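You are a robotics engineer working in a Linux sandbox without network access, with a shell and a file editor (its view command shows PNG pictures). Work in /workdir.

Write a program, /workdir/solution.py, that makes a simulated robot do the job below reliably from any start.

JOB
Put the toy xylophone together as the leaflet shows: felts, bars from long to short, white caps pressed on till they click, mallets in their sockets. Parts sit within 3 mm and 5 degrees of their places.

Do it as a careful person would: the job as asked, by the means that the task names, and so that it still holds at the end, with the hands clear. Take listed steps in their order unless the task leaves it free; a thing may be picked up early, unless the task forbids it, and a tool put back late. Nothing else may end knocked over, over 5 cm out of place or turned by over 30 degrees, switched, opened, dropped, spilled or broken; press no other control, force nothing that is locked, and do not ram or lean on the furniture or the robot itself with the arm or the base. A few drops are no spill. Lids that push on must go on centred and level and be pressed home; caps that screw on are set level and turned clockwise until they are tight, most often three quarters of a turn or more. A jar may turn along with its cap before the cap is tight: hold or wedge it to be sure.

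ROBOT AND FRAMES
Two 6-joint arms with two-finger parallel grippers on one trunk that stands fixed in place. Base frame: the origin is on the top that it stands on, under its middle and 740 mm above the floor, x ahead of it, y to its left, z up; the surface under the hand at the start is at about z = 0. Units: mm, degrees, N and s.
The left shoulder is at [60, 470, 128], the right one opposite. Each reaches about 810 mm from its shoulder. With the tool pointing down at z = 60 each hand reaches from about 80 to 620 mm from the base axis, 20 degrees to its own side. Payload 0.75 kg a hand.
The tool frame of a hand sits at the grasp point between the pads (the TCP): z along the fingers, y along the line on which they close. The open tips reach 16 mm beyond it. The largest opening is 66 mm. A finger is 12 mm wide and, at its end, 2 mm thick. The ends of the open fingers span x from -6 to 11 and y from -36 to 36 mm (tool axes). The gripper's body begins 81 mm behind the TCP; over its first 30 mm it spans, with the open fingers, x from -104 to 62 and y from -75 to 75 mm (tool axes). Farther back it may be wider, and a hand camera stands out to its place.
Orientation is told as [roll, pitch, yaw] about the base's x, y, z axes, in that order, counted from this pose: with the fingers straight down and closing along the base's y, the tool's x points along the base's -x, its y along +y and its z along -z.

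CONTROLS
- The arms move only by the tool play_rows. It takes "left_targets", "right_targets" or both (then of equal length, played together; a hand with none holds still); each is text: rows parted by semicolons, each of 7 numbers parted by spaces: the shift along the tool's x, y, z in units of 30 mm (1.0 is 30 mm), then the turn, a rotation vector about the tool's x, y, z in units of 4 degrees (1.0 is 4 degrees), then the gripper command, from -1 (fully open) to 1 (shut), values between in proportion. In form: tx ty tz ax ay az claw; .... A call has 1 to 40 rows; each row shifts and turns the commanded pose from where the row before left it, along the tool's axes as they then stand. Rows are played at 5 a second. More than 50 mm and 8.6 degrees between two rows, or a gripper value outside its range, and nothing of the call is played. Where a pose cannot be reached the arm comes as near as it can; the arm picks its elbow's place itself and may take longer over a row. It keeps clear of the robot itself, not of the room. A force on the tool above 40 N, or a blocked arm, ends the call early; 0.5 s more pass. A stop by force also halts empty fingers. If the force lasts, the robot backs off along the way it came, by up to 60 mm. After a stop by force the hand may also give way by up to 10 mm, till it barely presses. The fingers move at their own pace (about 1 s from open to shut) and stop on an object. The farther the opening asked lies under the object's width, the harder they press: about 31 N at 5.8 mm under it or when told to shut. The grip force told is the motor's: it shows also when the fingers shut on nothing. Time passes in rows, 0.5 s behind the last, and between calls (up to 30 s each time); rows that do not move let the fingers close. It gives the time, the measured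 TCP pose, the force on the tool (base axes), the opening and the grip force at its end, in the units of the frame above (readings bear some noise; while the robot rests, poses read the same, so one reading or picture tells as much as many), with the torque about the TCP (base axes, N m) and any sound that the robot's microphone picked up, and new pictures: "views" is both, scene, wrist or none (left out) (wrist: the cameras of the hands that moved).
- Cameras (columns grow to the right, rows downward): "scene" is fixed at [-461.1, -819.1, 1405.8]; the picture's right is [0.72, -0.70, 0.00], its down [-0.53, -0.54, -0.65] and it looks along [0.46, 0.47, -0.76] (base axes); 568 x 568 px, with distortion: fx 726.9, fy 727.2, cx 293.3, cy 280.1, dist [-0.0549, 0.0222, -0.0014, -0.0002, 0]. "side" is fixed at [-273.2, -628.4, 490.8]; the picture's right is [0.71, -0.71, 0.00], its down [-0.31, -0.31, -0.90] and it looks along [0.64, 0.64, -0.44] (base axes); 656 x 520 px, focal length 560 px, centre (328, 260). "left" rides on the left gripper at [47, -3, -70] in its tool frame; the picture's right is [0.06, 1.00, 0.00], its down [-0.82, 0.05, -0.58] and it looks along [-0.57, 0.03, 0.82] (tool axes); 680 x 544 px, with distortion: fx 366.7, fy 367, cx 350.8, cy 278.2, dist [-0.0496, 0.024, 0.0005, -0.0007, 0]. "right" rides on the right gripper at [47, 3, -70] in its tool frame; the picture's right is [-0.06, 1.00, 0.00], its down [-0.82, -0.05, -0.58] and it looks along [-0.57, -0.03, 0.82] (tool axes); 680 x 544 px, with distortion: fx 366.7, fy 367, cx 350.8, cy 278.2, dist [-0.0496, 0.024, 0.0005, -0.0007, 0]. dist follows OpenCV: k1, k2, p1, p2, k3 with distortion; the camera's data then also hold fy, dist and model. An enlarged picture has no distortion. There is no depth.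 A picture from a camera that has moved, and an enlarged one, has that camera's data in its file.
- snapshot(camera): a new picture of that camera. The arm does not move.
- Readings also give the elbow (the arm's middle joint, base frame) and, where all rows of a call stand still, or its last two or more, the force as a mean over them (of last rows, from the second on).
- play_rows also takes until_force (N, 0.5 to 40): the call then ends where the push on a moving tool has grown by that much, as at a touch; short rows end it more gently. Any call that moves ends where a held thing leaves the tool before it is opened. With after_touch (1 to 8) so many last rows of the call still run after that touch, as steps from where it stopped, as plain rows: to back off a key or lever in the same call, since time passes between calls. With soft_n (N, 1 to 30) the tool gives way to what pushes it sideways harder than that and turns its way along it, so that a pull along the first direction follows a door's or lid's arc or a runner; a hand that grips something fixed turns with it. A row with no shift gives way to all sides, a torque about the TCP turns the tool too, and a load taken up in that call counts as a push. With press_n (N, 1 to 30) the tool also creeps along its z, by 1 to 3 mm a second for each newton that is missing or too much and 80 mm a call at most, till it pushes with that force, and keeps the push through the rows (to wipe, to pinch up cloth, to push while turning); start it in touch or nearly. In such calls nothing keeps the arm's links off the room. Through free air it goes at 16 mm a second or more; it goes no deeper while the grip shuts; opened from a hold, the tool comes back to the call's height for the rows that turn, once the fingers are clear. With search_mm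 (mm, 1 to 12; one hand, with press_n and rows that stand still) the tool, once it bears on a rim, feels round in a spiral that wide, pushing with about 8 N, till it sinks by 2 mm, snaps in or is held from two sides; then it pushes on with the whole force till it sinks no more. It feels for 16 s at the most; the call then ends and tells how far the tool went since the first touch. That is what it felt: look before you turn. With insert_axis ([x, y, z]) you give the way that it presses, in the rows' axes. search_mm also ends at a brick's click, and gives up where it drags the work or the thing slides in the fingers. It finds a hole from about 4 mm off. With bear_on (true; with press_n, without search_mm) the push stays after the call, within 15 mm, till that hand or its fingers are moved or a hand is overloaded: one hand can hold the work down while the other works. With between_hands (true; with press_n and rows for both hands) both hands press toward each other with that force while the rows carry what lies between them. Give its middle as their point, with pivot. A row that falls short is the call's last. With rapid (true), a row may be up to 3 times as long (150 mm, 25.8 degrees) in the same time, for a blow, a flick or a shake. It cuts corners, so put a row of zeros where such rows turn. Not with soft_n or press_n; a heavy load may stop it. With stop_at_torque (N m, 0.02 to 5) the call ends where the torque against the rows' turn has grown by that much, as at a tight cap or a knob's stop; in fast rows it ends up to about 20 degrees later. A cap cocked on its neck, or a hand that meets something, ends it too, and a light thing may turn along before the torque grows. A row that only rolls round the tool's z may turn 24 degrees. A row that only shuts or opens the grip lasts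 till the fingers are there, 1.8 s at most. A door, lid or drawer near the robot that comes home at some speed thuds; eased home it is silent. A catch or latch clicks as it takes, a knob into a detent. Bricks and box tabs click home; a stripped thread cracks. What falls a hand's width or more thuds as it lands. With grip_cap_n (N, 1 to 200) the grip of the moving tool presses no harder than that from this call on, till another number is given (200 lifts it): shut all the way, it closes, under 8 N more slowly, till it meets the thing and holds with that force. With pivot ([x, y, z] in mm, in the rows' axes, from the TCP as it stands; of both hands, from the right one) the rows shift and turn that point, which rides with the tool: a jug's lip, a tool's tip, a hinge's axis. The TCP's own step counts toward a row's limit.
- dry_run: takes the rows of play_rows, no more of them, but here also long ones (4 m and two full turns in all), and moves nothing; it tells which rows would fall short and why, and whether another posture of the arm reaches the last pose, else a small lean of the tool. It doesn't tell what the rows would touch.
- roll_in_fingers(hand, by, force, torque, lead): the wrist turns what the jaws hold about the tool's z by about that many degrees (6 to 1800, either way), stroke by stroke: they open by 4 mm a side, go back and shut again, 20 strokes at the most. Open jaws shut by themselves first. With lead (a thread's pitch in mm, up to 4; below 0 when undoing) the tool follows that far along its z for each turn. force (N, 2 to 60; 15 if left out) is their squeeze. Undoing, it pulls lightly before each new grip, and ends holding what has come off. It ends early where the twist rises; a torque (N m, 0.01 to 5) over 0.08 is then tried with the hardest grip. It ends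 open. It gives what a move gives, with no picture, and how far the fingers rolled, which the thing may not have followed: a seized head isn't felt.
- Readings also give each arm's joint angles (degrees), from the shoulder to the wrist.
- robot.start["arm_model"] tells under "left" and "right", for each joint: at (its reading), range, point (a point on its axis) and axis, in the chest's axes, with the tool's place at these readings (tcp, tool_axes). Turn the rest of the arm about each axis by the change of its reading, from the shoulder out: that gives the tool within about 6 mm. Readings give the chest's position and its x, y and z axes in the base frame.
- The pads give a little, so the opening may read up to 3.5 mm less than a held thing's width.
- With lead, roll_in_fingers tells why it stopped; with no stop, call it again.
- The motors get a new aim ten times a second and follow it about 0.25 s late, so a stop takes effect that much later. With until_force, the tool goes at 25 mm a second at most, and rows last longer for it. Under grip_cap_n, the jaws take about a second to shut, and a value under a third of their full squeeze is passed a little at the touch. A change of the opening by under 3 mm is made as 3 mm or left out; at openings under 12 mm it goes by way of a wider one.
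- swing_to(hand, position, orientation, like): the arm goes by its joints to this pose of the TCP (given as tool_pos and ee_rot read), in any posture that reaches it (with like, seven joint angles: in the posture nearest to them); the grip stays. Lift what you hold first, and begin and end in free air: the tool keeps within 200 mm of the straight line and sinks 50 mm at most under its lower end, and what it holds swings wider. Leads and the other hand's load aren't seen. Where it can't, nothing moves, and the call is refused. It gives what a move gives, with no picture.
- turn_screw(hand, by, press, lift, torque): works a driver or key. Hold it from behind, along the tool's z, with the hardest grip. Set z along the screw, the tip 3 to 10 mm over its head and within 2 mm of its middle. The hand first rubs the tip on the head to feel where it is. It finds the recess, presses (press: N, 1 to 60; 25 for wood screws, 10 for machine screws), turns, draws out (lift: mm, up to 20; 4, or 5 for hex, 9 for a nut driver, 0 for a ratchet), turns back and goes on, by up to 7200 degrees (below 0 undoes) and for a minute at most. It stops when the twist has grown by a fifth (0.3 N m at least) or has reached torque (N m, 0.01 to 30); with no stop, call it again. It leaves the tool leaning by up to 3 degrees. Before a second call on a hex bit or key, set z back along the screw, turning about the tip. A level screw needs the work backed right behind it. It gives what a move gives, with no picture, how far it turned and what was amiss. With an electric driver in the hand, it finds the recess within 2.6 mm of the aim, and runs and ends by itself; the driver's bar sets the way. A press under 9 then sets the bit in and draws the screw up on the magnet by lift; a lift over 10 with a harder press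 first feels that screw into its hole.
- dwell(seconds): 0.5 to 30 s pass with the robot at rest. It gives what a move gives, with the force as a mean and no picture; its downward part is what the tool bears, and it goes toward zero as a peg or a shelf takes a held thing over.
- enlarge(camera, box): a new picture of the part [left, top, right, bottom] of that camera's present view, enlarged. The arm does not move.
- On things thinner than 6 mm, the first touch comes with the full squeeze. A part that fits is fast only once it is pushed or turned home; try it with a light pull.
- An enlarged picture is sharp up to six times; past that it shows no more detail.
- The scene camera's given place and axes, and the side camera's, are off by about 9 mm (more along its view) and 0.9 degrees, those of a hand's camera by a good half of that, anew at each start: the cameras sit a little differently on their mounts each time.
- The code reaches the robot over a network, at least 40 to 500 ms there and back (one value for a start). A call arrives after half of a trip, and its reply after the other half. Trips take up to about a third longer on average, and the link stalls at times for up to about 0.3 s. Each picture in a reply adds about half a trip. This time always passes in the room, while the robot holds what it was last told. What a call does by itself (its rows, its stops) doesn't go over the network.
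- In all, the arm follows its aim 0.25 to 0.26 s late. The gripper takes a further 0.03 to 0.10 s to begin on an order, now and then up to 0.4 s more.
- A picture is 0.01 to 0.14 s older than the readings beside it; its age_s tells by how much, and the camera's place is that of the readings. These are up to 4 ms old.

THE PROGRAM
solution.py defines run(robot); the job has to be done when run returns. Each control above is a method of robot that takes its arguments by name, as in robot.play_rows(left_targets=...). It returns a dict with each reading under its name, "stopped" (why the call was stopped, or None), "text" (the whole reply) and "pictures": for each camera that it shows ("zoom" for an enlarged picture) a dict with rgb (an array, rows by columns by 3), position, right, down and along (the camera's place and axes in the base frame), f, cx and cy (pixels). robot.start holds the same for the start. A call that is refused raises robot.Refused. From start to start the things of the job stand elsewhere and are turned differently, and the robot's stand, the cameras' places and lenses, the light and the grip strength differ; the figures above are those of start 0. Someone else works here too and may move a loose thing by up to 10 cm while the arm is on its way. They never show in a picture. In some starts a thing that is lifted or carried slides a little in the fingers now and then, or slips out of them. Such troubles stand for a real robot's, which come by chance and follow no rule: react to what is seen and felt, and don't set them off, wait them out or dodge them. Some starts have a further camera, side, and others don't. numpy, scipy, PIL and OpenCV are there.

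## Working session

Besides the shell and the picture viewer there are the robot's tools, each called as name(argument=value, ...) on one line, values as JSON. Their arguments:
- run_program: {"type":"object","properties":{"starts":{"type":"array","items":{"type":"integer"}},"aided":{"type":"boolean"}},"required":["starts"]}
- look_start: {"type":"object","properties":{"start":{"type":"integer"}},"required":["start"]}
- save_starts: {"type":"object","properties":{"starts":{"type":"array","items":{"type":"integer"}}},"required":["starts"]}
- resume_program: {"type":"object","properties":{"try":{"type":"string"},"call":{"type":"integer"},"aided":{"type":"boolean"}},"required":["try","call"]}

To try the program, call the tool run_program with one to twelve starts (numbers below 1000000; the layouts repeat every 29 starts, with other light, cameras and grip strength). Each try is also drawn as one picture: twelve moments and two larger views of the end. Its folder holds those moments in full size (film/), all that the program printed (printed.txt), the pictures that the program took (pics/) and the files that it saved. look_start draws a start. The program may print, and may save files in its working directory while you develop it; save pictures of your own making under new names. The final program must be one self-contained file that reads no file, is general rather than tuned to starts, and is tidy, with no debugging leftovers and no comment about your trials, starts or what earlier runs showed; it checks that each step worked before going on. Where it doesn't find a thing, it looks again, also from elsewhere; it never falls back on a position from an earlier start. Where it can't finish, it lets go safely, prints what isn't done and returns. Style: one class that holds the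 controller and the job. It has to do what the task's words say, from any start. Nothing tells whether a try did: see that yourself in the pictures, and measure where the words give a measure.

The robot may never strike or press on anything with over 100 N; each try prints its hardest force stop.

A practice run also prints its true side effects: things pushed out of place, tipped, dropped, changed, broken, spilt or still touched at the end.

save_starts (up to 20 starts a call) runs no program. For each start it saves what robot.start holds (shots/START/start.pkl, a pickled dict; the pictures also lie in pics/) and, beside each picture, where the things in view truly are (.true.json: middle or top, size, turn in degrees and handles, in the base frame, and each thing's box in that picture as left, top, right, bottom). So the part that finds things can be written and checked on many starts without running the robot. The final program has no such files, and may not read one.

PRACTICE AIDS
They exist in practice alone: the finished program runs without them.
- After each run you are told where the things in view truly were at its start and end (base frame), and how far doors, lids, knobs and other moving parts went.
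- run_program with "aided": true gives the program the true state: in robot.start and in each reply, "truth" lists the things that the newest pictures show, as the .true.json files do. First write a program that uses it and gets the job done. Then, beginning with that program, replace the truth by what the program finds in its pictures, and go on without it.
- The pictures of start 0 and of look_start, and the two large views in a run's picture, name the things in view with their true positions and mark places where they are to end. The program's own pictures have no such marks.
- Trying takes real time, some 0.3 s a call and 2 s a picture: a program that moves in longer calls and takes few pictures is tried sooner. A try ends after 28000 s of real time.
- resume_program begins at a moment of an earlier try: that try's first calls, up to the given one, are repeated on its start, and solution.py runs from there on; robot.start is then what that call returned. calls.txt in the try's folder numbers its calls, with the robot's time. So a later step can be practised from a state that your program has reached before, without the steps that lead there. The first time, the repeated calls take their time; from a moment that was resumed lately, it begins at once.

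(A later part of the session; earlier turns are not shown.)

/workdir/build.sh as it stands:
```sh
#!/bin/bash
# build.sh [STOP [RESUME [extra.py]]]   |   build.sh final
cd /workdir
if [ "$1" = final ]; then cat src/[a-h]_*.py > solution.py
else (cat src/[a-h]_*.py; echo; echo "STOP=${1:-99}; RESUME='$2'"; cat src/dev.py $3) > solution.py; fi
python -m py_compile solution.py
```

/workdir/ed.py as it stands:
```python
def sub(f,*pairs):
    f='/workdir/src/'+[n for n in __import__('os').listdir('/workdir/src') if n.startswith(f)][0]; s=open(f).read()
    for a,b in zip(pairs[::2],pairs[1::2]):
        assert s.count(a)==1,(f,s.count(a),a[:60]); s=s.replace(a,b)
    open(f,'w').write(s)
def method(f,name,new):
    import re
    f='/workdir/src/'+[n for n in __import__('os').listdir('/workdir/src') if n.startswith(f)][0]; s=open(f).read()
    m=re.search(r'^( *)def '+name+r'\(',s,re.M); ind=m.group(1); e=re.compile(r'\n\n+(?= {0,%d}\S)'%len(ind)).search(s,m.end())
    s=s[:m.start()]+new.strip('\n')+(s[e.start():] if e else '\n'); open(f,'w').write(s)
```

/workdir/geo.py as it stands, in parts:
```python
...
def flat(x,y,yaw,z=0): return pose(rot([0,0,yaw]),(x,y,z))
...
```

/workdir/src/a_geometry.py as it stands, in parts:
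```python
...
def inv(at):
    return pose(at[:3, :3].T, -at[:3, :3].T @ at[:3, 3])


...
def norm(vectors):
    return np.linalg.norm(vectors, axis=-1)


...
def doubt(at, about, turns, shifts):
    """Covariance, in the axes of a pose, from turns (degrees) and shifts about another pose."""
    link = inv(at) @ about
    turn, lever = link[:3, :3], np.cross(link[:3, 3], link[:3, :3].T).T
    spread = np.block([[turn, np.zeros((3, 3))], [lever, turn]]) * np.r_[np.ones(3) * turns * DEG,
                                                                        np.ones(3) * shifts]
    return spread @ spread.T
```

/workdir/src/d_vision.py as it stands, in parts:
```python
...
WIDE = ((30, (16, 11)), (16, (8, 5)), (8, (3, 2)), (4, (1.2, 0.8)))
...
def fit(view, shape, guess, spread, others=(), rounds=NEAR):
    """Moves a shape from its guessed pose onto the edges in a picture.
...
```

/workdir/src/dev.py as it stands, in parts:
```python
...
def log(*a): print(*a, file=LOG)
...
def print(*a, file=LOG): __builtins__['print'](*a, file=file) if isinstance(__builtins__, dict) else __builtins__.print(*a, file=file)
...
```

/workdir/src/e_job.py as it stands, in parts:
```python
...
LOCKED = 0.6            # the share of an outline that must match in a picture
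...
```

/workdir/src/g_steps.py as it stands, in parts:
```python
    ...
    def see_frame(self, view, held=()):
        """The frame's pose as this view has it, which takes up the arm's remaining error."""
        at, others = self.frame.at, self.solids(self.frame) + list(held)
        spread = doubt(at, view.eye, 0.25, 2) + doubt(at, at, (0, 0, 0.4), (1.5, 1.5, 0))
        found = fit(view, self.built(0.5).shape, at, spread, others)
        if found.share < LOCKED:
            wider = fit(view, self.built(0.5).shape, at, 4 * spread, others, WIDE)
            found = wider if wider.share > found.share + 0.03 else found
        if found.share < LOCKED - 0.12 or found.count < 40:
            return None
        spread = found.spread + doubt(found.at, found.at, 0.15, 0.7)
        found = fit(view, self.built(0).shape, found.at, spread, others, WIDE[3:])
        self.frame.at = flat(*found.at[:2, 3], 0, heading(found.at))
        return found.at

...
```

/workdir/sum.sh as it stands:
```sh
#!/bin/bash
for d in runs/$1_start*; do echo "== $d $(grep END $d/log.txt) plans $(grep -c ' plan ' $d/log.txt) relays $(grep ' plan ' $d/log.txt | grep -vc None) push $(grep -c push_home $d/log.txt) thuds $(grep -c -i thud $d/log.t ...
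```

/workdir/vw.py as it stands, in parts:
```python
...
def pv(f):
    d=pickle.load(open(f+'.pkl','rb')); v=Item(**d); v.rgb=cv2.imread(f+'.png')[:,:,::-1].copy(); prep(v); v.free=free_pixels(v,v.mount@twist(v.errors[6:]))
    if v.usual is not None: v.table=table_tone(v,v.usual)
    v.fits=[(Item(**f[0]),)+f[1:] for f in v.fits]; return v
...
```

run_program(starts=[85,86,92,95,98,105])

```text
start 85: the program ran to its end; ended at 1166 s after 1089 calls; force stops 0; side effects: none; picture: runs/036_start85/film.png
truly, at the start (base frame, mm): xylophone frame middle [333.0, 47.0, 28.0], turned -94.0 degrees; felt strip middle [451.0, 17.0, 13.0], turned -93.0 degrees; felt strip middle [499.0, 15.0, 13.0], turned -93.0 degrees; red xylophone bar middle [266.0, -297.0, 5.0], turned -72.0 degrees; orange xylophone bar middle [620.0, 364.0, 5.0], turned -57.0 degrees; yellow xylophone bar middle [422.0, -241.0, 5.0], turned -91.0 degrees; green xylophone bar middle [303.0, 332.0, 5.0], turned -140.0 degrees; teal xylophone bar middle [402.0, 330.0, 5.0], turned -86.0 degrees; blue xylophone bar middle [62.0, -240.0, 5.0], turned 81.0 degrees; purple xylophone bar middle [179.0, 220.0, 5.0], turned -105.0 degrees; pink xylophone bar middle [362.0, -279.0, 5.0], turned -91.0 degrees; wooden mallet middle [474.0, -285.0, 15.0], turned -179.0 degrees; wooden mallet middle [519.0, -284.0, 15.0], turned 1.0 degrees; pin cap middle [491.0, 535.0, 7.0], turned 7.0 degrees; pin cap middle [213.0, 55.0, 7.0], turned 89.0 degrees; pin cap middle [495.0, 309.0, 7.0], turned -149.0 degrees
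truly, at the end (base frame, mm): xylophone frame middle [334.0, 47.0, 28.0], turned -94.0 degrees; felt strip middle [296.0, 64.0, 33.0], turned -91.0 degrees; felt strip middle [376.0, 58.0, 33.0], turned -98.0 degrees; red xylophone bar middle [346.0, 193.0, 40.0], turned -5.0 degrees; orange xylophone bar middle [342.0, 155.0, 40.0], turned -4.0 degrees; yellow xylophone bar middle [340.0, 117.0, 40.0], turned -5.0 degrees; green xylophone bar middle [337.0, 80.0, 40.0], turned 176.0 degrees; teal xylophone bar middle [333.0, 42.0, 40.0], turned -4.0 degrees; blue xylophone bar middle [330.0, 4.0, 40.0], turned 176.0 degrees; purple xylophone bar middle [328.0, -34.0, 40.0], turned 176.0 degrees; pink xylophone bar middle [325.0, -72.0, 40.0], turned 175.0 degrees; wooden mallet middle [297.0, -109.0, 89.0], turned 77.0 degrees; wooden mallet middle [344.0, -116.0, 89.0], turned 108.0 degrees; pin cap middle [297.0, 197.0, 53.0], turned -148.0 degrees; pin cap middle [292.0, -69.0, 53.0], turned 130.0 degrees; pin cap middle [294.0, 45.0, 53.0], turned -35.0 degrees
done 20

start 86: the program ran to its end; ended at 1602 s after 1115 calls; force stops 0; side effects: none; picture: runs/036_start86/film.png
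truly, at the start (base frame, mm): xylophone frame middle [342.0, 5.0, 28.0], turned -89.0 degrees; felt strip middle [454.0, -10.0, 13.0], turned -90.0 degrees; felt strip middle [502.0, -11.0, 13.0], turned -90.0 degrees; red xylophone bar middle [283.0, -321.0, 5.0], turned -87.0 degrees; orange xylophone bar middle [80.0, 293.0, 5.0], turned -25.0 degrees; yellow xylophone bar middle [424.0, -314.0, 5.0], turned -93.0 degrees; green xylophone bar middle [229.0, 280.0, 5.0], turned 105.0 degrees; teal xylophone bar middle [381.0, 512.0, 5.0], turned 29.0 degrees; blue xylophone bar middle [179.0, -262.0, 5.0], turned 114.0 degrees; purple xylophone bar middle [235.0, 422.0, 5.0], turned 174.0 degrees; pink xylophone bar middle [345.0, -270.0, 5.0], turned -107.0 degrees; wooden mallet middle [486.0, -329.0, 15.0], turned -166.0 degrees; wooden mallet middle [529.0, -318.0, 15.0], turned 14.0 degrees; pin cap middle [450.0, 268.0, 7.0], turned -109.0 degrees; pin cap middle [442.0, 219.0, 7.0], turned -10.0 degrees; pin cap middle [362.0, 403.0, 7.0], turned 53.0 degrees
truly, at the end (base frame, mm): xylophone frame middle [342.0, 5.0, 28.0], turned -89.0 degrees; felt strip middle [300.0, 19.0, 33.0], turned -85.0 degrees; felt strip middle [383.0, 19.0, 33.0], turned -92.0 degrees; red xylophone bar middle [340.0, 152.0, 40.0], turned -179.0 degrees; orange xylophone bar middle [339.0, 114.0, 40.0], turned -179.0 degrees; yellow xylophone bar middle [341.0, 77.0, 40.0], turned -179.0 degrees; green xylophone bar middle [342.0, 38.0, 40.0], turned 2.0 degrees; teal xylophone bar middle [341.0, 0.0, 40.0], turned 1.0 degrees; blue xylophone bar middle [343.0, -38.0, 40.0], turned -178.0 degrees; purple xylophone bar middle [344.0, -76.0, 40.0], turned 1.0 degrees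; pink xylophone bar middle [344.0, -114.0, 40.0], turned 1.0 degrees; wooden mallet middle [322.0, -154.0, 89.0], turned 68.0 degrees; wooden mallet middle [370.0, -153.0, 89.0], turned 115.0 degrees; pin cap middle [306.0, -39.0, 53.0], turned -49.0 degrees; pin cap middle [309.0, -77.0, 53.0], turned 54.0 degrees; pin cap middle [297.0, 75.0, 53.0], turned 65.0 degrees
done 20

start 92: the program ran to its end; ended at 1239 s after 1153 calls; force stops 0; side effects: none; picture: runs/036_start92/film.png
truly, at the start (base frame, mm): xylophone frame middle [312.0, 30.0, 28.0], turned -92.0 degrees; felt strip middle [421.0, 50.0, 13.0], turned -92.0 degrees; felt strip middle [469.0, 48.0, 13.0], turned -92.0 degrees; red xylophone bar middle [246.0, -359.0, 5.0], turned -81.0 degrees; orange xylophone bar middle [250.0, 406.0, 5.0], turned -94.0 degrees; yellow xylophone bar middle [409.0, -301.0, 5.0], turned -90.0 degrees; green xylophone bar middle [442.0, 373.0, 5.0], turned -81.0 degrees; teal xylophone bar middle [150.0, 137.0, 5.0], turned -23.0 degrees; blue xylophone bar middle [119.0, -186.0, 5.0], turned -161.0 degrees; purple xylophone bar middle [104.0, 213.0, 5.0], turned -8.0 degrees; pink xylophone bar middle [314.0, -286.0, 5.0], turned -85.0 degrees; wooden mallet middle [461.0, -243.0, 15.0], turned 179.0 degrees; wooden mallet middle [506.0, -244.0, 15.0], turned -1.0 degrees; pin cap middle [426.0, 251.0, 7.0], turned 173.0 degrees; pin cap middle [376.0, 243.0, 7.0], turned 133.0 degrees; pin cap middle [569.0, 323.0, 7.0], turned 97.0 degrees
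truly, at the end (base frame, mm): xylophone frame middle [311.0, 31.0, 28.0], turned -92.0 degrees; felt strip middle [272.0, 47.0, 33.0], turned -89.0 degrees; felt strip middle [354.0, 42.0, 33.0], turned -96.0 degrees; red xylophone bar middle [318.0, 178.0, 40.0], turned -3.0 degrees; orange xylophone bar middle [317.0, 140.0, 40.0], turned -2.0 degrees; yellow xylophone bar middle [314.0, 102.0, 40.0], turned -2.0 degrees; green xylophone bar middle [313.0, 64.0, 40.0], turned 178.0 degrees; teal xylophone bar middle [311.0, 26.0, 40.0], turned 178.0 degrees; blue xylophone bar middle [310.0, -13.0, 40.0], turned 178.0 degrees; purple xylophone bar middle [309.0, -51.0, 40.0], turned -3.0 degrees; pink xylophone bar middle [307.0, -89.0, 40.0], turned 177.0 degrees; wooden mallet middle [281.0, -127.0, 89.0], turned 97.0 degrees; wooden mallet middle [329.0, -129.0, 89.0], turned 113.0 degrees; pin cap middle [273.0, -49.0, 53.0], turned -100.0 degrees; pin cap middle [274.0, -87.0, 53.0], turned -166.0 degrees; pin cap middle [271.0, 65.0, 53.0], turned -9.0 degrees
done 20

start 95: the program ran to its end; ended at 1392 s after 1162 calls; force stops 0; side effects: none; picture: runs/036_start95/film.png
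truly, at the start (base frame, mm): xylophone frame middle [340.0, 121.0, 28.0], turned 93.0 degrees; felt strip middle [455.0, 156.0, 13.0], turned -92.0 degrees; felt strip middle [503.0, 154.0, 13.0], turned -92.0 degrees; red xylophone bar middle [227.0, -150.0, 5.0], turned -157.0 degrees; orange xylophone bar middle [239.0, 377.0, 5.0], turned -8.0 degrees; yellow xylophone bar middle [633.0, -191.0, 5.0], turned 172.0 degrees; green xylophone bar middle [108.0, 181.0, 5.0], turned -127.0 degrees; teal xylophone bar middle [543.0, 473.0, 5.0], turned 92.0 degrees; blue xylophone bar middle [93.0, 27.0, 5.0], turned -97.0 degrees; purple xylophone bar middle [394.0, 533.0, 5.0], turned -68.0 degrees; pink xylophone bar middle [373.0, -207.0, 5.0], turned -80.0 degrees; wooden mallet middle [454.0, -118.0, 15.0], turned -173.0 degrees; wooden mallet middle [498.0, -113.0, 15.0], turned 7.0 degrees; pin cap middle [243.0, 509.0, 7.0], turned -11.0 degrees; pin cap middle [530.0, 617.0, 7.0], turned 53.0 degrees; pin cap middle [397.0, 400.0, 7.0], turned 165.0 degrees
truly, at the end (base frame, mm): xylophone frame middle [339.0, 122.0, 28.0], turned 93.0 degrees; felt strip middle [300.0, 106.0, 33.0], turned 90.0 degrees; felt strip middle [381.0, 111.0, 33.0], turned -84.0 degrees; red xylophone bar middle [346.0, -24.0, 40.0], turned -177.0 degrees; orange xylophone bar middle [345.0, 13.0, 40.0], turned -177.0 degrees; yellow xylophone bar middle [343.0, 51.0, 40.0], turned -177.0 degrees; green xylophone bar middle [340.0, 90.0, 40.0], turned -177.0 degrees; teal xylophone bar middle [340.0, 128.0, 40.0], turned 3.0 degrees; blue xylophone bar middle [338.0, 165.0, 40.0], turned 2.0 degrees; purple xylophone bar middle [335.0, 203.0, 40.0], turned -177.0 degrees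; pink xylophone bar middle [333.0, 241.0, 40.0], turned -177.0 degrees; wooden mallet middle [307.0, 280.0, 89.0], turned -80.0 degrees; wooden mallet middle [355.0, 282.0, 89.0], turned -76.0 degrees; pin cap middle [375.0, 167.0, 53.0], turned -96.0 degrees; pin cap middle [366.0, 243.0, 53.0], turned 12.0 degrees; pin cap middle [387.0, 54.0, 53.0], turned -13.0 degrees
done 20

start 98: the program ran to its end; ended at 1168 s after 1063 calls; force stops 0; side effects: none; picture: runs/036_start98/film.png
truly, at the start (base frame, mm): xylophone frame middle [322.0, 48.0, 28.0], turned -90.0 degrees; felt strip middle [449.0, 72.0, 13.0], turned -97.0 degrees; felt strip middle [496.0, 66.0, 13.0], turned -97.0 degrees; red xylophone bar middle [317.0, -234.0, 5.0], turned -75.0 degrees; orange xylophone bar middle [380.0, 308.0, 5.0], turned -24.0 degrees; yellow xylophone bar middle [635.0, -289.0, 5.0], turned -120.0 degrees; green xylophone bar middle [210.0, 356.0, 5.0], turned -20.0 degrees; teal xylophone bar middle [565.0, 414.0, 5.0], turned -93.0 degrees; blue xylophone bar middle [239.0, -248.0, 5.0], turned 101.0 degrees; purple xylophone bar middle [156.0, 265.0, 5.0], turned -17.0 degrees; pink xylophone bar middle [477.0, -372.0, 5.0], turned 175.0 degrees; wooden mallet middle [445.0, -231.0, 15.0], turned 171.0 degrees; wooden mallet middle [488.0, -237.0, 15.0], turned -9.0 degrees; pin cap middle [348.0, 445.0, 7.0], turned -25.0 degrees; pin cap middle [456.0, 415.0, 7.0], turned 137.0 degrees; pin cap middle [701.0, 327.0, 7.0], turned 148.0 degrees
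truly, at the end (base frame, mm): xylophone frame middle [322.0, 49.0, 28.0], turned -89.0 degrees; felt strip middle [281.0, 63.0, 33.0], turned -86.0 degrees; felt strip middle [362.0, 63.0, 33.0], turned -93.0 degrees; red xylophone bar middle [320.0, 196.0, 40.0], turned 1.0 degrees; orange xylophone bar middle [321.0, 158.0, 40.0], turned -180.0 degrees; yellow xylophone bar middle [321.0, 120.0, 40.0], turned 1.0 degrees; green xylophone bar middle [320.0, 82.0, 40.0], turned -180.0 degrees; teal xylophone bar middle [322.0, 44.0, 40.0], turned 0.0 degrees; blue xylophone bar middle [322.0, 6.0, 40.0], turned 1.0 degrees; purple xylophone bar middle [322.0, -32.0, 40.0], turned -180.0 degrees; pink xylophone bar middle [322.0, -71.0, 40.0], turned -179.0 degrees; wooden mallet middle [301.0, -113.0, 89.0], turned 84.0 degrees; wooden mallet middle [347.0, -111.0, 89.0], turned 115.0 degrees; pin cap middle [272.0, 195.0, 53.0], turned -9.0 degrees; pin cap middle [277.0, 119.0, 53.0], turned -179.0 degrees; pin cap middle [285.0, 5.0, 53.0], turned 72.0 degrees
done 20

start 105: the program ran to its end; ended at 1467 s after 1098 calls; force stops 0; side effects: none; picture: runs/036_start105/film.png
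truly, at the start (base frame, mm): xylophone frame middle [355.0, 61.0, 28.0], turned -91.0 degrees; felt strip middle [463.0, 36.0, 13.0], turned -90.0 degrees; felt strip middle [511.0, 36.0, 13.0], turned -90.0 degrees; red xylophone bar middle [285.0, -285.0, 5.0], turned -99.0 degrees; orange xylophone bar middle [99.0, 117.0, 5.0], turned 119.0 degrees; yellow xylophone bar middle [178.0, -85.0, 5.0], turned 89.0 degrees; green xylophone bar middle [218.0, 349.0, 5.0], turned -52.0 degrees; teal xylophone bar middle [417.0, 350.0, 5.0], turned -177.0 degrees; blue xylophone bar middle [93.0, -242.0, 5.0], turned 70.0 degrees; purple xylophone bar middle [636.0, 333.0, 5.0], turned 71.0 degrees; pink xylophone bar middle [353.0, -212.0, 5.0], turned -80.0 degrees; wooden mallet middle [430.0, -281.0, 15.0], turned 165.0 degrees; wooden mallet middle [473.0, -292.0, 15.0], turned -15.0 degrees; pin cap middle [396.0, 400.0, 7.0], turned 106.0 degrees; pin cap middle [357.0, 283.0, 7.0], turned -106.0 degrees; pin cap middle [300.0, 312.0, 7.0], turned 87.0 degrees
truly, at the end (base frame, mm): xylophone frame middle [355.0, 62.0, 28.0], turned -91.0 degrees; felt strip middle [314.0, 77.0, 33.0], turned -88.0 degrees; felt strip middle [397.0, 74.0, 33.0], turned -94.0 degrees; red xylophone bar middle [359.0, 208.0, 40.0], turned -1.0 degrees; orange xylophone bar middle [359.0, 170.0, 40.0], turned -2.0 degrees; yellow xylophone bar middle [357.0, 132.0, 40.0], turned 179.0 degrees; green xylophone bar middle [356.0, 95.0, 40.0], turned 179.0 degrees; teal xylophone bar middle [356.0, 57.0, 40.0], turned -1.0 degrees; blue xylophone bar middle [353.0, 18.0, 40.0], turned 179.0 degrees; purple xylophone bar middle [355.0, -20.0, 40.0], turned 179.0 degrees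; pink xylophone bar middle [353.0, -57.0, 40.0], turned 179.0 degrees; wooden mallet middle [329.0, -96.0, 89.0], turned 93.0 degrees; wooden mallet middle [376.0, -97.0, 89.0], turned 112.0 degrees; pin cap middle [313.0, 134.0, 53.0], turned -30.0 degrees; pin cap middle [317.0, 19.0, 53.0], turned -48.0 degrees; pin cap middle [316.0, 58.0, 53.0], turned 116.0 degrees
done 20
```

```bash
cd /workdir && ./sum.sh 036
```

```text
== runs/036_start105 END call 1098 done 20 plans 22 relays 1 push 0 thuds 0
  pick_out felt 2 [39, 40, 41, 42] True (([509.9,  36.9,  12.4]), ([-0., -0.,  1.]))
TROUBLE orange bar call 294 pic 55 it is not where it was
  pick_out orange bar [56, 57, 58, 59] True (([84.5, 28.2,  4.4]), ([-0.,  0.,  1.]))
== runs/036_start85 END call 1089 done 20 plans 24 relays 4 push 0 thuds 0
== runs/036_start86 END call 1115 done 20 plans 22 relays 2 push 0 thuds 0
== runs/036_start92 END call 1153 done 20 plans 24 relays 2 push 0 thuds 0
  pick_out frame [49, 50, 51, 52] True (([308.5,  29.6,   0.2]), ([-0., -0.,  1.]))
  pick_out frame [54, 55, 56, 57] True (([308. ,  29.7,  -0.7]), ([-0., -0.,  1.]))
  pick_out frame [59, 60, 61, 62] True (([308.7,  30.1,   1.1]), ([-0.,  0.,  1.]))
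== runs/036_start95 END call 1162 done 20 plans 24 relays 3 push 1 thuds 0
== runs/036_start98 END call 1063 done 20 plans 24 relays 3 push 0 thuds 0
```

```bash
cd /workdir && grep -n -E "fit (4[6-8]|53|58|63|64) |PART [1-4] |plan .*(red|orange)|calib" runs/036_start92/log.txt | cut -c1-190; cat vw.py | head -30
```

```text
1:calib 7 7 [309.1  28.4] -92.58 [-1.5  0.5  0.4  1.4  0.   1.4  0.   0.4  0.3 -0.3 -2.2  4.8] [ 0.1 -0.  -0.2 -0.8  1.9  2.3  0.2 -0.   0.1 -1.9  1.  -5.5]
2:calib 14 14 [307.6  30.1] -92.63 [-0.3  0.3  0.1  0.8  0.6  2.4  0.3  0.3  0.3  0.4 -2.5  9. ] [ 0.6 -0.1 -0.2 -0.8  2.   2.8  0.2 -0.   0.1 -1.8  0.9 -5.4]
3:calib 21 21 [308.8  29.7] -92.42 [-0.2  0.4 -0.1  0.8  0.7  2.3  0.3  0.3  0.3  0.3 -2.5  9.3] [ 0.1  0.4 -0.3 -0.8  1.8  2.1  0.2 -0.1  0.  -1.3  2.2 -7.5]
31:PART 1 felt 2 call 149 t 204.0 06:21:23
57:PART 2 red bar call 191 t 242.4 06:22:02
58:  plan red bar right cost 9.7 lean 0 at [ 242. -360.    5.] stop [156.6   2.    5. ]
77:  plan red bar left cost 1.5 lean 0 at [156.6   2.    5. ] stop None
78:   fit 46 part  3 share 0.86 n 300 d [ 0.   0.  -0.4] [0.2 0.5 0.4] sd [0.4  0.31 0.08 0.13 0.06 0.43]
80:   fit 47 part  3 share 0.85 n 286 d [-0.  -0.1 -0. ] [-0.2 -0.6 -0.3] sd [0.39 0.22 0.05 0.1  0.05 0.25]
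87:   fit 48 part  3 share 0.85 n 285 d [-0.2 -0.6  0.2] [0.2 0.2 0.1] sd [0.61 0.14 0.04 0.08 0.05 0.15]
88:   fit 48 part  4 share 0.85 n 284 d [-0.6 -0.6  0.2] [0.2 0.1 0.1] sd [0.96 0.15 0.04 0.08 0.06 0.15]
89:   fit 48 frame 3 share 0.45 n 167 d [-0.3  0.  -0.6] [ 0.5 -0.8 -0.7] sd [0.18 0.14 0.11 0.12 0.15 0.3 ]
90:   fit 48 frame 4 share 0.44 n 162 d [-0.7  0.2 -0.5] [ 0.6 -0.9 -0.7] sd [0.25 0.19 0.13 0.12 0.15 0.34]
92:   fit 53 part  3 share 0.85 n 286 d [-0.2 -0.  -0.2] [ 0.1  0.2 -0.4] sd [0.6  0.14 0.04 0.08 0.05 0.15]
93:   fit 53 part  4 share 0.85 n 286 d [-0.5 -0.  -0.2] [ 0.1  0.2 -0.4] sd [0.93 0.14 0.04 0.08 0.06 0.15]
94:   fit 53 frame 3 share 0.45 n 157 d [-0.4 -0.  -0.4] [-0.1 -0.6 -0.7] sd [0.19 0.16 0.11 0.12 0.16 0.33]
95:   fit 53 frame 4 share 0.45 n 158 d [-0.8  0.1 -0.4] [-0.  -0.8 -0.9] sd [0.27 0.2  0.12 0.12 0.16 0.36]
97:   fit 58 part  3 share 0.85 n 287 d [-0.2 -0.  -0.1] [-0.1 -0.2 -0.6] sd [0.61 0.14 0.04 0.08 0.05 0.15]
98:   fit 58 part  4 share 0.85 n 286 d [-0.5 -0.  -0.1] [-0.1 -0.2 -0.6] sd [0.97 0.14 0.04 0.08 0.06 0.15]
99:   fit 58 frame 3 share 0.46 n 174 d [-0.3  0.  -0.5] [ 0.  -0.4 -0.2] sd [0.17 0.14 0.1  0.11 0.14 0.29]
100:   fit 58 frame 4 share 0.47 n 179 d [-0.8  0.1 -0.3] [ 0.1 -0.3 -0.1] sd [0.24 0.17 0.12 0.12 0.14 0.32]
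102:   fit 63 part  3 share 0.85 n 286 d [-0.1  0.1 -0. ] [-0.  -0.1  1. ] sd [0.61 0.14 0.04 0.08 0.05 0.15]
103:   fit 63 part  4 share 0.85 n 284 d [-0.3  0.1 -0. ] [-0.1 -0.1  1. ] sd [0.97 0.15 0.04 0.08 0.06 0.15]
104:   fit 63 frame 3 share 0.49 n 182 d [-0.2 -0.2 -0.7] [ 0.1 -1.  -1.6] sd [0.16 0.14 0.1  0.11 0.14 0.29]
105:   fit 63 frame 4 share 0.47 n 178 d [-0.4 -0.2 -0.7] [ 0.1 -1.  -1.5] sd [0.21 0.17 0.11 0.12 0.14 0.31]
106:   fit 63 frame 1 share 0.61 n 162 d [ 0.2 -0.2  0.2] [ 0.  -0.   0.6] sd [0.15 0.14 0.1  0.11 0.14 0.34]
114:   fit 64 frame 3 share 0.50 n 303 d [-0.5  0.   0.2] [0.  0.4 0.2] sd [0.15 0.13 0.06 0.1  0.11 0.3 ]
115:   fit 64 frame 4 share 0.53 n 321 d [-1.1 -0.1  0.3] [0.1 0.4 0.5] sd [0.19 0.16 0.06 0.11 0.12 0.33]
116:   fit 64 frame 1 share 0.60 n 255 d [ 0.3 -0.1  0.2] [ 0.1 -0.1  0.1] sd [0.15 0.13 0.06 0.1  0.11 0.33]
117:   fit 64 part  3 share 0.84 n 287 d [-0.   0.3  0.3] [ 0.5 -0.4 -0.8] sd [1.34 0.43 0.07 0.12 0.11 0.5 ]
119:PART 3 orange bar call 346 t 433.1 06:25:02
120:  plan orange bar left cost 3.7 lean 0 at [248. 406.   5.] stop None
128:  plan orange bar left cost 3.7 lean 0 at [215.9 363.3   4. ] stop None
134:  plan orange bar left cost 4.1 lean 10 at [189.6 326.3   6.4] stop None
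159:PART 4 yellow bar call 399 t 487.7 06:25:51
import sys
from dv import *
def pv(f):
    d=pickle.load(open(f+'.pkl','rb')); v=Item(**d); v.rgb=cv2.imread(f+'.png')[:,:,::-1].copy(); prep(v); v.free=free_pixels(v,v.mount@twist(v.errors[6:]))
    if v.usual is not None: v.table=table_tone(v,v.usual)
    v.fits=[(Item(**f[0]),)+f[1:] for f in v.fits]; return v
def resurvey(run):
    J=job(f'runs/{run}/s00.pkl'); V=[]
    first=int(__import__('re').search(r'fit (\d+)',open(f'runs/{run}/log.txt').read())[1])
    for n in range(1,first):
        v=pv(f'runs/{run}/p%03d'%n); V.append(J.settle(v))
    return J,V
if __name__=='__main__':
    # vw.py scale cols run:pic[:x0,y0,x1,y1] ...
    sc=float(sys.argv[1]); cols=int(sys.argv[2]); ims=[]
    for a in sys.argv[3:]:
        a=a.split(':'); v=pv(glob.glob(f'runs/{a[0]}')[0]+'/p%03d'%int(a[1])); best={}
        for f in v.fits:
            k=len(f[0].solids)
            if k not in best or f[3]>best[k][3]: best[k]=f
        im=overlay(v,[f[:3] for f in best.values()],sc)
        if len(a)>2: x0,y0,x1,y1=[int(int(t)*sc) for t in a[2].split(',')]; im=im[y0:y1,x0:x1].copy()
        cv2.putText(im,':'.join(a[:2])+' '+' '.join('%.2f'%f[3] for f in best.values()),(4,im.shape[0]-6),0,.45,(255,255,255)); ims.append(im)
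    while len(ims)%cols: ims.append(ims[0]*0)
    cv2.imwrite('v/m.png',np.vstack([np.hstack(ims[i:i+cols]) for i in range(0,len(ims),cols)]))
```

```bash
cd /workdir && python vw.py 1.3 2 036_start92:48 036_start92:64
```

```text
(no output)
```

View /workdir/v/m.png

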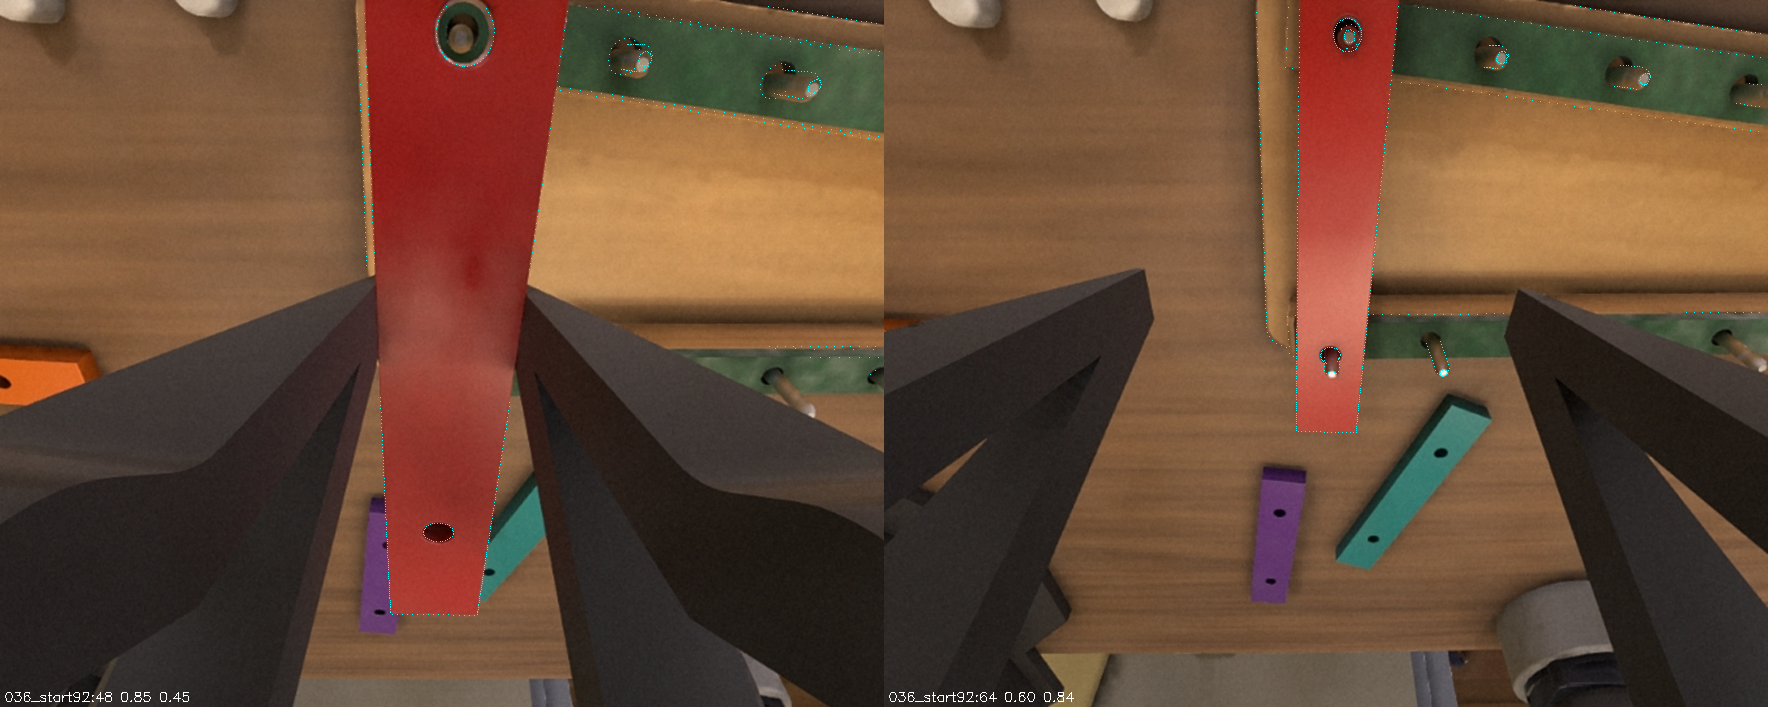

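```bash
cd /workdir && cat src/d_vision.py
```

```text
# ---------------------------------------------------------------- vision

CELL = 2.0
# Rounds of an edge fit: how far to search (pixels), and the ever tighter tolerances.
WIDE = ((30, (16, 11)), (16, (8, 5)), (8, (3, 2)), (4, (1.2, 0.8)))
NEAR = WIDE[1:]


def project(view, points):
    """Pixels of points that are given in the camera's axes."""
    x, y = (points[:, :2] / np.maximum(points[:, 2:], 1e-3)).T
    k1, k2, p1, p2 = view.dist[:4]
    square = np.minimum(x * x + y * y, 3)
    scale = 1 + k1 * square + k2 * square ** 2
    bent = np.c_[x * scale + 2 * p1 * x * y + p2 * (square + 2 * x * x),
                 y * scale + 2 * p2 * x * y + p1 * (square + 2 * y * y)]
    return bent * view.focal + view.centre


def in_sight(view, points):
    """Which points (in the camera's axes) lie in the picture and not behind a finger."""
    pixels = np.clip(project(view, points), 0, np.array(view.free.shape[::-1]) - 1).astype(int)
    return (points[:, 2] > 20) & view.free[pixels[:, 1], pixels[:, 0]]


def free_pixels(view, mount):
    free = np.zeros(view.soft.shape[:2], np.uint8)
    free[4:-4, 4:-4] = 1
    for side in (-1, 1):
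        outline = project(view, put(inv(mount), finger_corners(view.opening, side, 0.7)))
        cv2.fillConvexPoly(free, cv2.convexHull(outline.astype(np.int32)), 0)
    return free > 0


def tones(colours):
    red, green, blue = np.log(np.float32(colours) + 8).T
    return np.c_[(red + green + blue) / 3, red - green, green - blue]


def tones_at(view, points):
    """The tones, against the table's, of points that are given in the camera's axes."""
    columns, rows = project(view, points).round().astype(int).T
    return tones(view.soft[rows, columns]) - view.table


def table_tone(view, usual):
    """The table's tone in this picture; the exposure changes from one picture to the next."""
    tone = tones(view.soft[view.free][::7])
    tone = tone[(norm(tone[:, 1:] - usual[1:]) < 0.1) & (abs(tone[:, 0] - usual[0]) < 0.6)]
    return np.median(tone, 0) if len(tone) > 500 else usual


def outline_points(view, shape, at, others):
    """Points on the shape's visible edges and silhouettes, and the edges' directions there."""
    to_camera = inv(view.eye) @ at
    lines = [shape.edges]
    for points, weight in shape.rounds:
        points = points[put(to_camera, points)[:, 2] > 20]
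        if len(points) > 2:
            local = put(to_camera, points)
            ring = cv2.convexHull(np.float32(local[:, :2] / local[:, 2:]), returnPoints=False)[:, 0]
            lines.append(rim(points[ring], weight).edges)
    lines = np.concatenate(lines)
    begin, run = lines[:, :3], lines[:, 3:6] - lines[:, :3]
    depth = np.maximum(put(to_camera, begin + run / 2)[:, 2], 80)
    marks = np.r_[0, np.cumsum(norm(run) * view.focal[0] / depth * lines[:, 6])]
    where = np.interp(np.arange(1, marks[-1], min(4, max(1.5, marks[-1] / 600))), marks, np.arange(len(marks)))
    index = np.minimum(where.astype(int), len(lines) - 1)
    points, along = begin[index] + run[index] * (where - index)[:, None], unit(run[index])
    keep = np.flatnonzero(in_sight(view, put(to_camera, points)))
    solids = shape.solids + [placed(inv(at), faces) for faces in others]
    keep = keep[~hidden(inv(to_camera)[:3, 3], points[keep], solids)]
    return points[keep], along[keep]


def edges_near(view, pixels, across, reach):
    """Offsets and strengths of the best edges on a line across each pixel."""
    steps = np.arange(-reach - 1, reach + 1.01, 0.5)
    line = pixels[:, None] + steps[:, None] * across[:, None]
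    aside = (across[:, ::-1] * (-1, 1))[:, None]
    left, middle, right = (cv2.remap(view.lab, np.float32(line + side * aside), None, cv2.INTER_LINEAR,
                                     borderMode=cv2.BORDER_REPLICATE) / np.float32(64) for side in (-1, 0, 1))
    mean = (left + middle + right) / 3
    slope = norm(mean[:, 2:] - mean[:, :-2])
    before, here, after = slope[:, :-2], slope[:, 1:-1], slope[:, 2:]
    peaks = np.where((here >= before) & (here > after) & (here > 0.75 * norm(left - right)[:, 2:-2]), here, 0)
    fine = np.clip(0.25 * (before - after) / np.minimum(before - 2 * here + after, -1e-6), -0.5, 0.5)
    best = np.argsort(-peaks, 1)[:, :3 if reach < 10 else 5]
    strength = np.take_along_axis(peaks, best, 1)
    return (steps[2:-2][best] + np.take_along_axis(fine, best, 1),
            strength ** 2 / (strength ** 2 + 9) * (strength > 0.8))


def fit(view, shape, guess, spread, others=(), rounds=NEAR):
    """Moves a shape from its guessed pose onto the edges in a picture.

    Gives the pose, its covariance, the share of the outline that matched and how much of it did.
    """
    at, prior = guess, np.linalg.inv(spread)
    for reach, tolerances in rounds:
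        points, along = outline_points(view, shape, at, others)
        if len(points) < 12:
            return Item(at=guess, spread=spread, share=0.0, count=0)
        to_camera = inv(view.eye) @ at
        pixels = project(view, put(to_camera, points))
        across = unit(project(view, put(to_camera, points + 0.1 * along)) - pixels)[:, ::-1] * (-1, 1)
        offsets, strengths = edges_near(view, pixels, across, reach)
        for tolerance in np.repeat(tolerances, 2):
            to_camera = inv(view.eye) @ at
            local = put(to_camera, points)
            misses = offsets - ((project(view, local) - pixels) * across).sum(1)[:, None]
            weights = strengths * np.exp(-0.5 * (misses / tolerance) ** 2)
            weights /= weights.sum(1, keepdims=True) + 0.15
            pull = np.c_[across, -(across * local[:, :2]).sum(1) / local[:, 2]] * view.focal[0] / local[:, 2:]
            pull = pull @ to_camera[:3, :3]
            slopes = np.c_[np.cross(points, pull), pull] / tolerance / 2.5
            known = slopes.T @ (slopes * weights.sum(1)[:, None]) + prior
            push = slopes.T @ (weights * misses).sum(1) / tolerance / 2.5 - prior @ untwist(inv(guess) @ at)
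            at = at @ twist(np.linalg.solve(known, push))
    matched = weights.sum()
    return Item(at=at, eye=view.eye, spread=np.linalg.inv(known), share=matched / len(points), count=matched)


def chart(views, low, high, solids=(), level=9.0):
    """The table from above, each cell from the nearest view: its colours, and where it is bare."""
    xs, ys = np.meshgrid(np.arange(low[0], high[0], CELL), np.arange(low[1], high[1], CELL))
    cells = np.c_[xs.ravel(), ys.ravel(), np.full(xs.size, level)]
    nearest, tone = np.full(xs.size, 900.0), np.zeros((xs.size, 3), np.float32)
    for view in views:
        local = put(inv(view.eye), cells)
        better = np.flatnonzero((norm(local) < nearest) & in_sight(view, local))
        better = better[~hidden(view.eye[:3, 3], cells[better], list(solids))]
        nearest[better], tone[better] = norm(local[better]), tones_at(view, local[better])
    seen, smooth = nearest < 900, cv2.blur(tone.reshape(xs.shape + (3,)), (3, 3))
    bare = (norm(smooth[..., 1:]) < 0.085) & (abs(smooth[..., 0]) < 0.7) & seen.reshape(xs.shape)
    shade, weight = (cv2.GaussianBlur(np.float32(layer), (0, 0), 10) for layer in (smooth[..., 0] * bare, bare))
    tone[:, 0] -= (shade / (weight + 0.03)).ravel()
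    likes = {colour: np.float32(np.where(seen, like, 0.2)).reshape(xs.shape)
             for colour, like in likeness(tone).items()}
    return Item(low=np.array(low), likes=likes, bare=bare)


def likeness(tone):
    """How much each tone looks like each colour; a sheen pales a colour toward white."""
    white = np.float32(COLOURS["white"][1:])
    hues, odds = tone[:, 1:] - white, {}
    for colour, (brightness, *hue) in COLOURS.items():
        hue = np.float32(hue) - white
        depth = np.clip(hues @ hue / (hue @ hue + 1e-6), *((0.65, 1.3) if norm(hue) > 0.45 else (0.95, 1.05)))
        apart = norm(hues - depth[:, None] * hue) / (0.05 + 0.07 * norm(hue))
        odds[colour] = np.exp(-0.5 * (apart ** 2 + ((tone[:, 0] - brightness) / 0.25) ** 2))
    total = sum(odds.values()) + 0.004
    return {colour: own / total for colour, own in odds.items()}


def matches(plan, part, count, least=0.2):
    """The poses at which the part's colours best fit a chart, with their scores."""
    half = int(max(max(abs(low), abs(high), wide) for _, low, high, wide in part.patches) / CELL * 1.1) + 7
    xs, ys = np.meshgrid(*[np.arange(-half, half + 1) * CELL] * 2)
    likes = [plan.likes[patch[0]] for patch in part.patches]
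    yaws = [0] if part.kind == "cap" else np.arange(0, 360 if part.kind in ("mallet", "frame") else 180, 3) * DEG
    best, turns = np.full(likes[0].shape, -1, np.float32), np.zeros(likes[0].shape)
    for yaw in yaws:
        x, y = xs * np.cos(yaw) + ys * np.sin(yaw), ys * np.cos(yaw) - xs * np.sin(yaw)
        score = 1
        for like, (_, low, high, wide) in zip(likes, part.patches):
            out = np.maximum(np.maximum(low - x, x - high), abs(y) - wide)
            inner, ring = out <= 0, (out > 3) & (out <= 11)
            kernel = np.float32(inner / inner.sum() - ring / ring.sum())
            score = np.minimum(score, cv2.filter2D(like, -1, kernel, borderType=cv2.BORDER_REPLICATE))
        if part.kind == "cap":
            around = cv2.filter2D(plan.likes["table"], -1, np.float32(ring / ring.sum()))
            score = np.minimum(score, np.minimum(1.3 * around, cv2.erode(likes[0], np.ones((2, 2)))))
        turns[score > best] = yaw
        best = np.maximum(best, score)
    found = []
    while len(found) < count and best.max() > least:
        row, column = np.unravel_index(best.argmax(), best.shape)
        at = flat(*(plan.low + CELL * np.array([column, row])), part.height, turns[row, column])
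        found.append(Item(at=at, score=best.max()))
        low, high = min(patch[1] for patch in part.patches), max(patch[2] for patch in part.patches)
        claim = put(at, corners((1.6 * low - 8, 1.6 * high + 8), (-18, 18), (0,)))[:, :2]
        cv2.fillConvexPoly(best, cv2.convexHull(np.int32((claim - plan.low) / CELL)), -1)
    return found


def coloured(view, part, at):
    """How well the part's colours show where it is said to be, from 0 to 1."""
    shares = []
    for colour, low, high, wide in part.patches:
        spots = corners(np.linspace(low + 4, high - 4, 15), (-0.6 * wide, 0.6 * wide), (min(wide / 3, 2.5),))
        local = put(inv(view.eye) @ at, spots)
        local = local[in_sight(view, local)]
        if len(local) > 5:
            shares.append(likeness(tones_at(view, local))[colour].mean())
    return min(shares, default=0.0)


def pinned(view, part, guess, spread, others=(), rounds=WIDE):
    """The best fit from a guess; a frame is also tried the other way round and a pin further."""
    found = fit(view, part.shape, guess, spread, others, rounds)
    if part.kind == "frame" and rounds is WIDE:
        turned = fit(view, part.shape, guess @ flat(yaw=np.pi), spread, others, rounds)
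        found = turned if turned.share > found.share + 0.03 else found
        slid = max((fit(view, part.shape, found.at @ flat(step), spread, others) for step in (-38, 38)),
                   key=lambda item: item.share)
        found = slid if slid.share > found.share + 0.03 else found
    return found


def best_views(views, part, at, others, count=3):
    """The views that show most of a part's outline at this pose."""
    return sorted(views, key=lambda view: -len(outline_points(view, part.shape, at, others)[0]))[:count]


def true_caps(views, part, found, others):
    """Scores white spots by how well they show a cap's outline; gives them with the best first."""
    for match in found:
        spread = doubt(match.at, match.at, 1, (5, 5, 1))
        shares = [fit(view, part.shape, match.at, spread, others).share
                  for view in best_views(views, part, match.at, others)]
        match.score *= np.mean(sorted(shares)[-2:])
    return sorted(found, key=lambda match: -match.score)


def postures(part, at):
    """The ways in which a part that shows at this pose may be lying."""
    if part.kind == "cap":
        return [at] + [at @ flat(yaw=yaw * DEG) @ pose(rot(y=90 * DEG)) for yaw in range(0, 360, 30)]
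    if part.kind == "frame":
        return [at]
    ways = [at, shifted(at, z=-8), shifted(at, z=8)] + [at @ pose(rot(y=slope * DEG)) for slope in (-12, 12)]
    return ways + [shifted(at, z=7) @ pose(rot(x=roll * DEG)) for roll in (-20, 20, 90) if part.kind == "bar"]


def tipped(part, at):
    """Whether a bar or a cap lies on its side at this pose."""
    return part.kind in ("bar", "cap") and abs(at[2, 2]) < 0.6


def hole_shows(fits, end):
    """Above 0 if this end (1 or -1) of a fitted cap has a dark middle, below 0 if it is plain."""
    contrasts = []
    for view, found in fits:
        to_camera = inv(view.eye) @ found.at
        if -end * to_camera[:3, 2] @ unit(to_camera[:3, 3]) > 0.35:
            inner, outer = (tones_at(view, put(to_camera, circle(radius, 7 * end)))[:, 0] for radius in (1.2, 4.6))
            contrasts.append(np.median(outer) - inner.min() - 0.25)
    return np.mean(contrasts or [0])


def agreed(views, part, guess, others):
    """Fits a part in one view after the other; gives how well they all agree, and its pose."""
    upright = flat(*guess[:3, 3])
    turns, shifts = dict(frame=((0.5, 0.5, 5), (10, 10, 2)), cap=((1, 1, 12), (7, 7, 3))).get(
        part.kind, ((9, 9, 5), (9, 9, 7)))
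    at, spread, rounds, fits = guess, doubt(guess, upright, turns, shifts), WIDE, []
    for view in views:
        found = pinned(view, part, at, spread, others, rounds)
        if found.count > 0:
            at, rounds, spread = found.at, NEAR, found.spread + doubt(found.at, upright, 0.4, 1.5)
            fits.append((view, found))
    if not fits or min(found.share for _, found in fits) < LOCKED - 0.15:
        return 0.0, None
    if part.kind != "frame" and max(coloured(view, part, at) for view in views) < 0.3:
        return 0.0, None
    if part.kind == "cap" and hole_shows(fits, 1) > hole_shows(fits, -1):
        at = at @ pose(rot(y=np.pi))
    return sum((found.share - LOCKED) * found.count for _, found in fits), at


def calibrated(sights, start):
    """Joint offsets and camera mounts of both arms, and the frame's place, from views of the frame."""
    scale = np.r_[np.tile(np.r_[np.array([1.5, 0.6, 0.6, 3, 3, 3, 0.5, 0.5, 0.5]) * DEG, 5, 5, 5], 2), 50, 50, 0.3]
    whiten = [np.linalg.inv(np.linalg.cholesky(found.spread + doubt(found.at, found.eye, 0.12, 0.6)))
              for _, found in sights]
    seen = [inv(found.at) @ found.eye for _, found in sights]

    def unpack(values):
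        values = values * scale
        errors = {hand: values[12 * i:12 * i + 12] for i, hand in enumerate(HANDS)}
        return errors, start @ flat(values[24], values[25], 0, values[26])

    def misses(values):
        errors, place = unpack(values)
        return [weight @ untwist(eye @ inv(true_eye(view, errors[view.hand])) @ place)
                for (view, _), eye, weight in zip(sights, seen, whiten)]

    best = least_squares(lambda values: np.concatenate(misses(values) + [values]), np.zeros(27))
    best = least_squares(lambda values: np.concatenate([miss / np.sqrt(1 + norm(miss) / 4) for miss in misses(values)]
                                                       + [values]), best.x)
    return (*unpack(best.x), norm(np.array(misses(best.x))))


def true_eye(view, errors):
    return forward(view.hand, view.q + errors[:6]) @ view.mount @ twist(errors[6:])
```

```bash
cd /workdir && cat > t31.py <<'E'
from vw import *
import re
rows=[]
for f in sorted(glob.glob('runs/03[46]_start*/log.txt')+glob.glob('runs/02[89]_start*/log.txt')):
    by={}
    for l in open(f):
        m=re.match(r'\s+fit (\d+) frame (\d) share ([\d.]+) n (\d+)',l)
        if m: by.setdefault(int(m[1]),[]).append((int(m[2]),float(m[3]),int(m[4])))
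    for n,L in by.items():
        a=[x for x in L if x[0]>1]; b=[x for x in L if x[0]==1]
        rows.append((max(x[1] for x in a),a[0][2],*(b[0][1:] if b else (-1,-1)),f[5:-8],n))
rows.sort(); print(len(rows)); [print(r) for r in rows[:25]]
print(np.percentile([r[0] for r in rows],[1,5,25,50]),np.percentile([r[2] for r in rows if r[2]>=0],[1,5,25,50]))
# wrong poses
rng=np.random.default_rng(0); out=[]
for i in rng.choice(len(rows),70,replace=False):
    r=rows[i]; v=pv('runs/%s/p%03d'%(r[4],r[5])); F=[f for f in v.fits if len(f[0].solids)>9]
    if len(F)<2: continue
    sh,_,others,_,guess,spread=F[0]; bare=F[-1][0]; true=F[-1][1]
    a=rng.uniform(0,6.3); d=rng.uniform(15,90); g=guess@flat(d*np.cos(a),d*np.sin(a),0,rng.normal(0,.1))
    f=fit(v,sh,g,spread,others)
    if f.share<LOCKED:
        w=fit(v,sh,g,4*spread,others,WIDE); f=w if w.share>f.share+.03 else f
    b=fit(v,bare,f.at,f.spread+doubt(f.at,f.at,.15,.7),others,WIDE[3:])
    out.append((round(f.share,2),int(f.count),round(b.share,2),int(b.count),round(norm((inv(true)@b.at)[:3,3]))))
out.sort(reverse=True); print(out[:14]); print(sorted(out,key=lambda o:-o[2])[:10])
E
python t31.py | sed 's/np.float64//g; s/np.float32//g'
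```

```text
974
(0.45, 157, -1, -1, '036_start92', 53)
(0.45, 167, -1, -1, '036_start92', 48)
(0.46, 295, -1, -1, '029_start72', 52)
(0.47, 158, -1, -1, '028_start33', 48)
(0.47, 174, -1, -1, '036_start92', 58)
(0.49, 173, 0.46, 119, '028_start33', 53)
(0.49, 182, 0.61, 162, '036_start92', 63)
(0.49, 224, 0.43, 124, '029_start72', 51)
(0.5, 276, 0.66, 117, '029_start44', 93)
(0.5, 350, 0.66, 118, '029_start36', 103)
(0.51, 238, 0.36, 73, '034_start76', 60)
(0.51, 267, 0.43, 143, '029_start72', 63)
(0.51, 290, 0.66, 259, '028_start33', 54)
(0.51, 423, 0.65, 330, '029_start72', 64)
(0.52, 321, 0.65, 163, '029_start36', 90)
(0.52, 345, 0.63, 103, '036_start105', 107)
(0.53, 235, 0.71, 190, '028_start33', 57)
(0.53, 256, 0.64, 173, '036_start105', 62)
(0.53, 259, 0.76, 245, '034_start81', 50)
(0.53, 303, 0.6, 255, '036_start92', 64)
(0.53, 337, 0.68, 135, '036_start105', 111)
(0.53, 391, 0.63, 242, '036_start92', 85)
(0.53, 392, 0.66, 239, '036_start86', 61)
(0.54, 175, 0.69, 154, '029_start72', 44)
(0.54, 297, 0.59, 70, '029_start72', 99)
[0.51 0.57 0.64 0.68] [0.53 0.6  0.66 0.71]
[((0.6), 174, (0.64), 178, 38), ((0.48), 212, (0.25), 43, 75), ((0.39), 331, (0.1), 22, 8), ((0.37), 323, (0.15), 63, 38), ((0.37), 250, (0.13), 17, 26), ((0.37), 243, (0.5), 169, 38), ((0.33), 192, (0.07), 9, 33), ((0.32), 314, (0.09), 20, 77), ((0.3), 257, (0.25), 93, 73), ((0.29), 180, (0.22), 59, 21), ((0.28), 235, (0.26), 121, 83), ((0.25), 178, (0.05), 15, 86), ((0.25), 114, (0.17), 55, 83), ((0.24), 195, (0.07), 18, 83)]
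[((0.6), 174, (0.64), 178, 38), ((0.37), 243, (0.5), 169, 38), ((0.28), 235, (0.26), 121, 83), ((0.48), 212, (0.25), 43, 75), ((0.3), 257, (0.25), 93, 73), ((0.2), 146, (0.24), 88, 12), ((0.22), 86, (0.23), 36, 29), ((0.29), 180, (0.22), 59, 21), ((0.21), 160, (0.21), 59, 39), ((0.21), 64, (0.21), 62, 22)]
```

```bash
cd /workdir && python - <<'E'
from ed import *
sub('g_','if found.share < LOCKED - 0.12 or found.count < 40:','if found.share < LOCKED - 0.18 or found.count < 40:')
E
./build.sh
```

```text
(no output)
```

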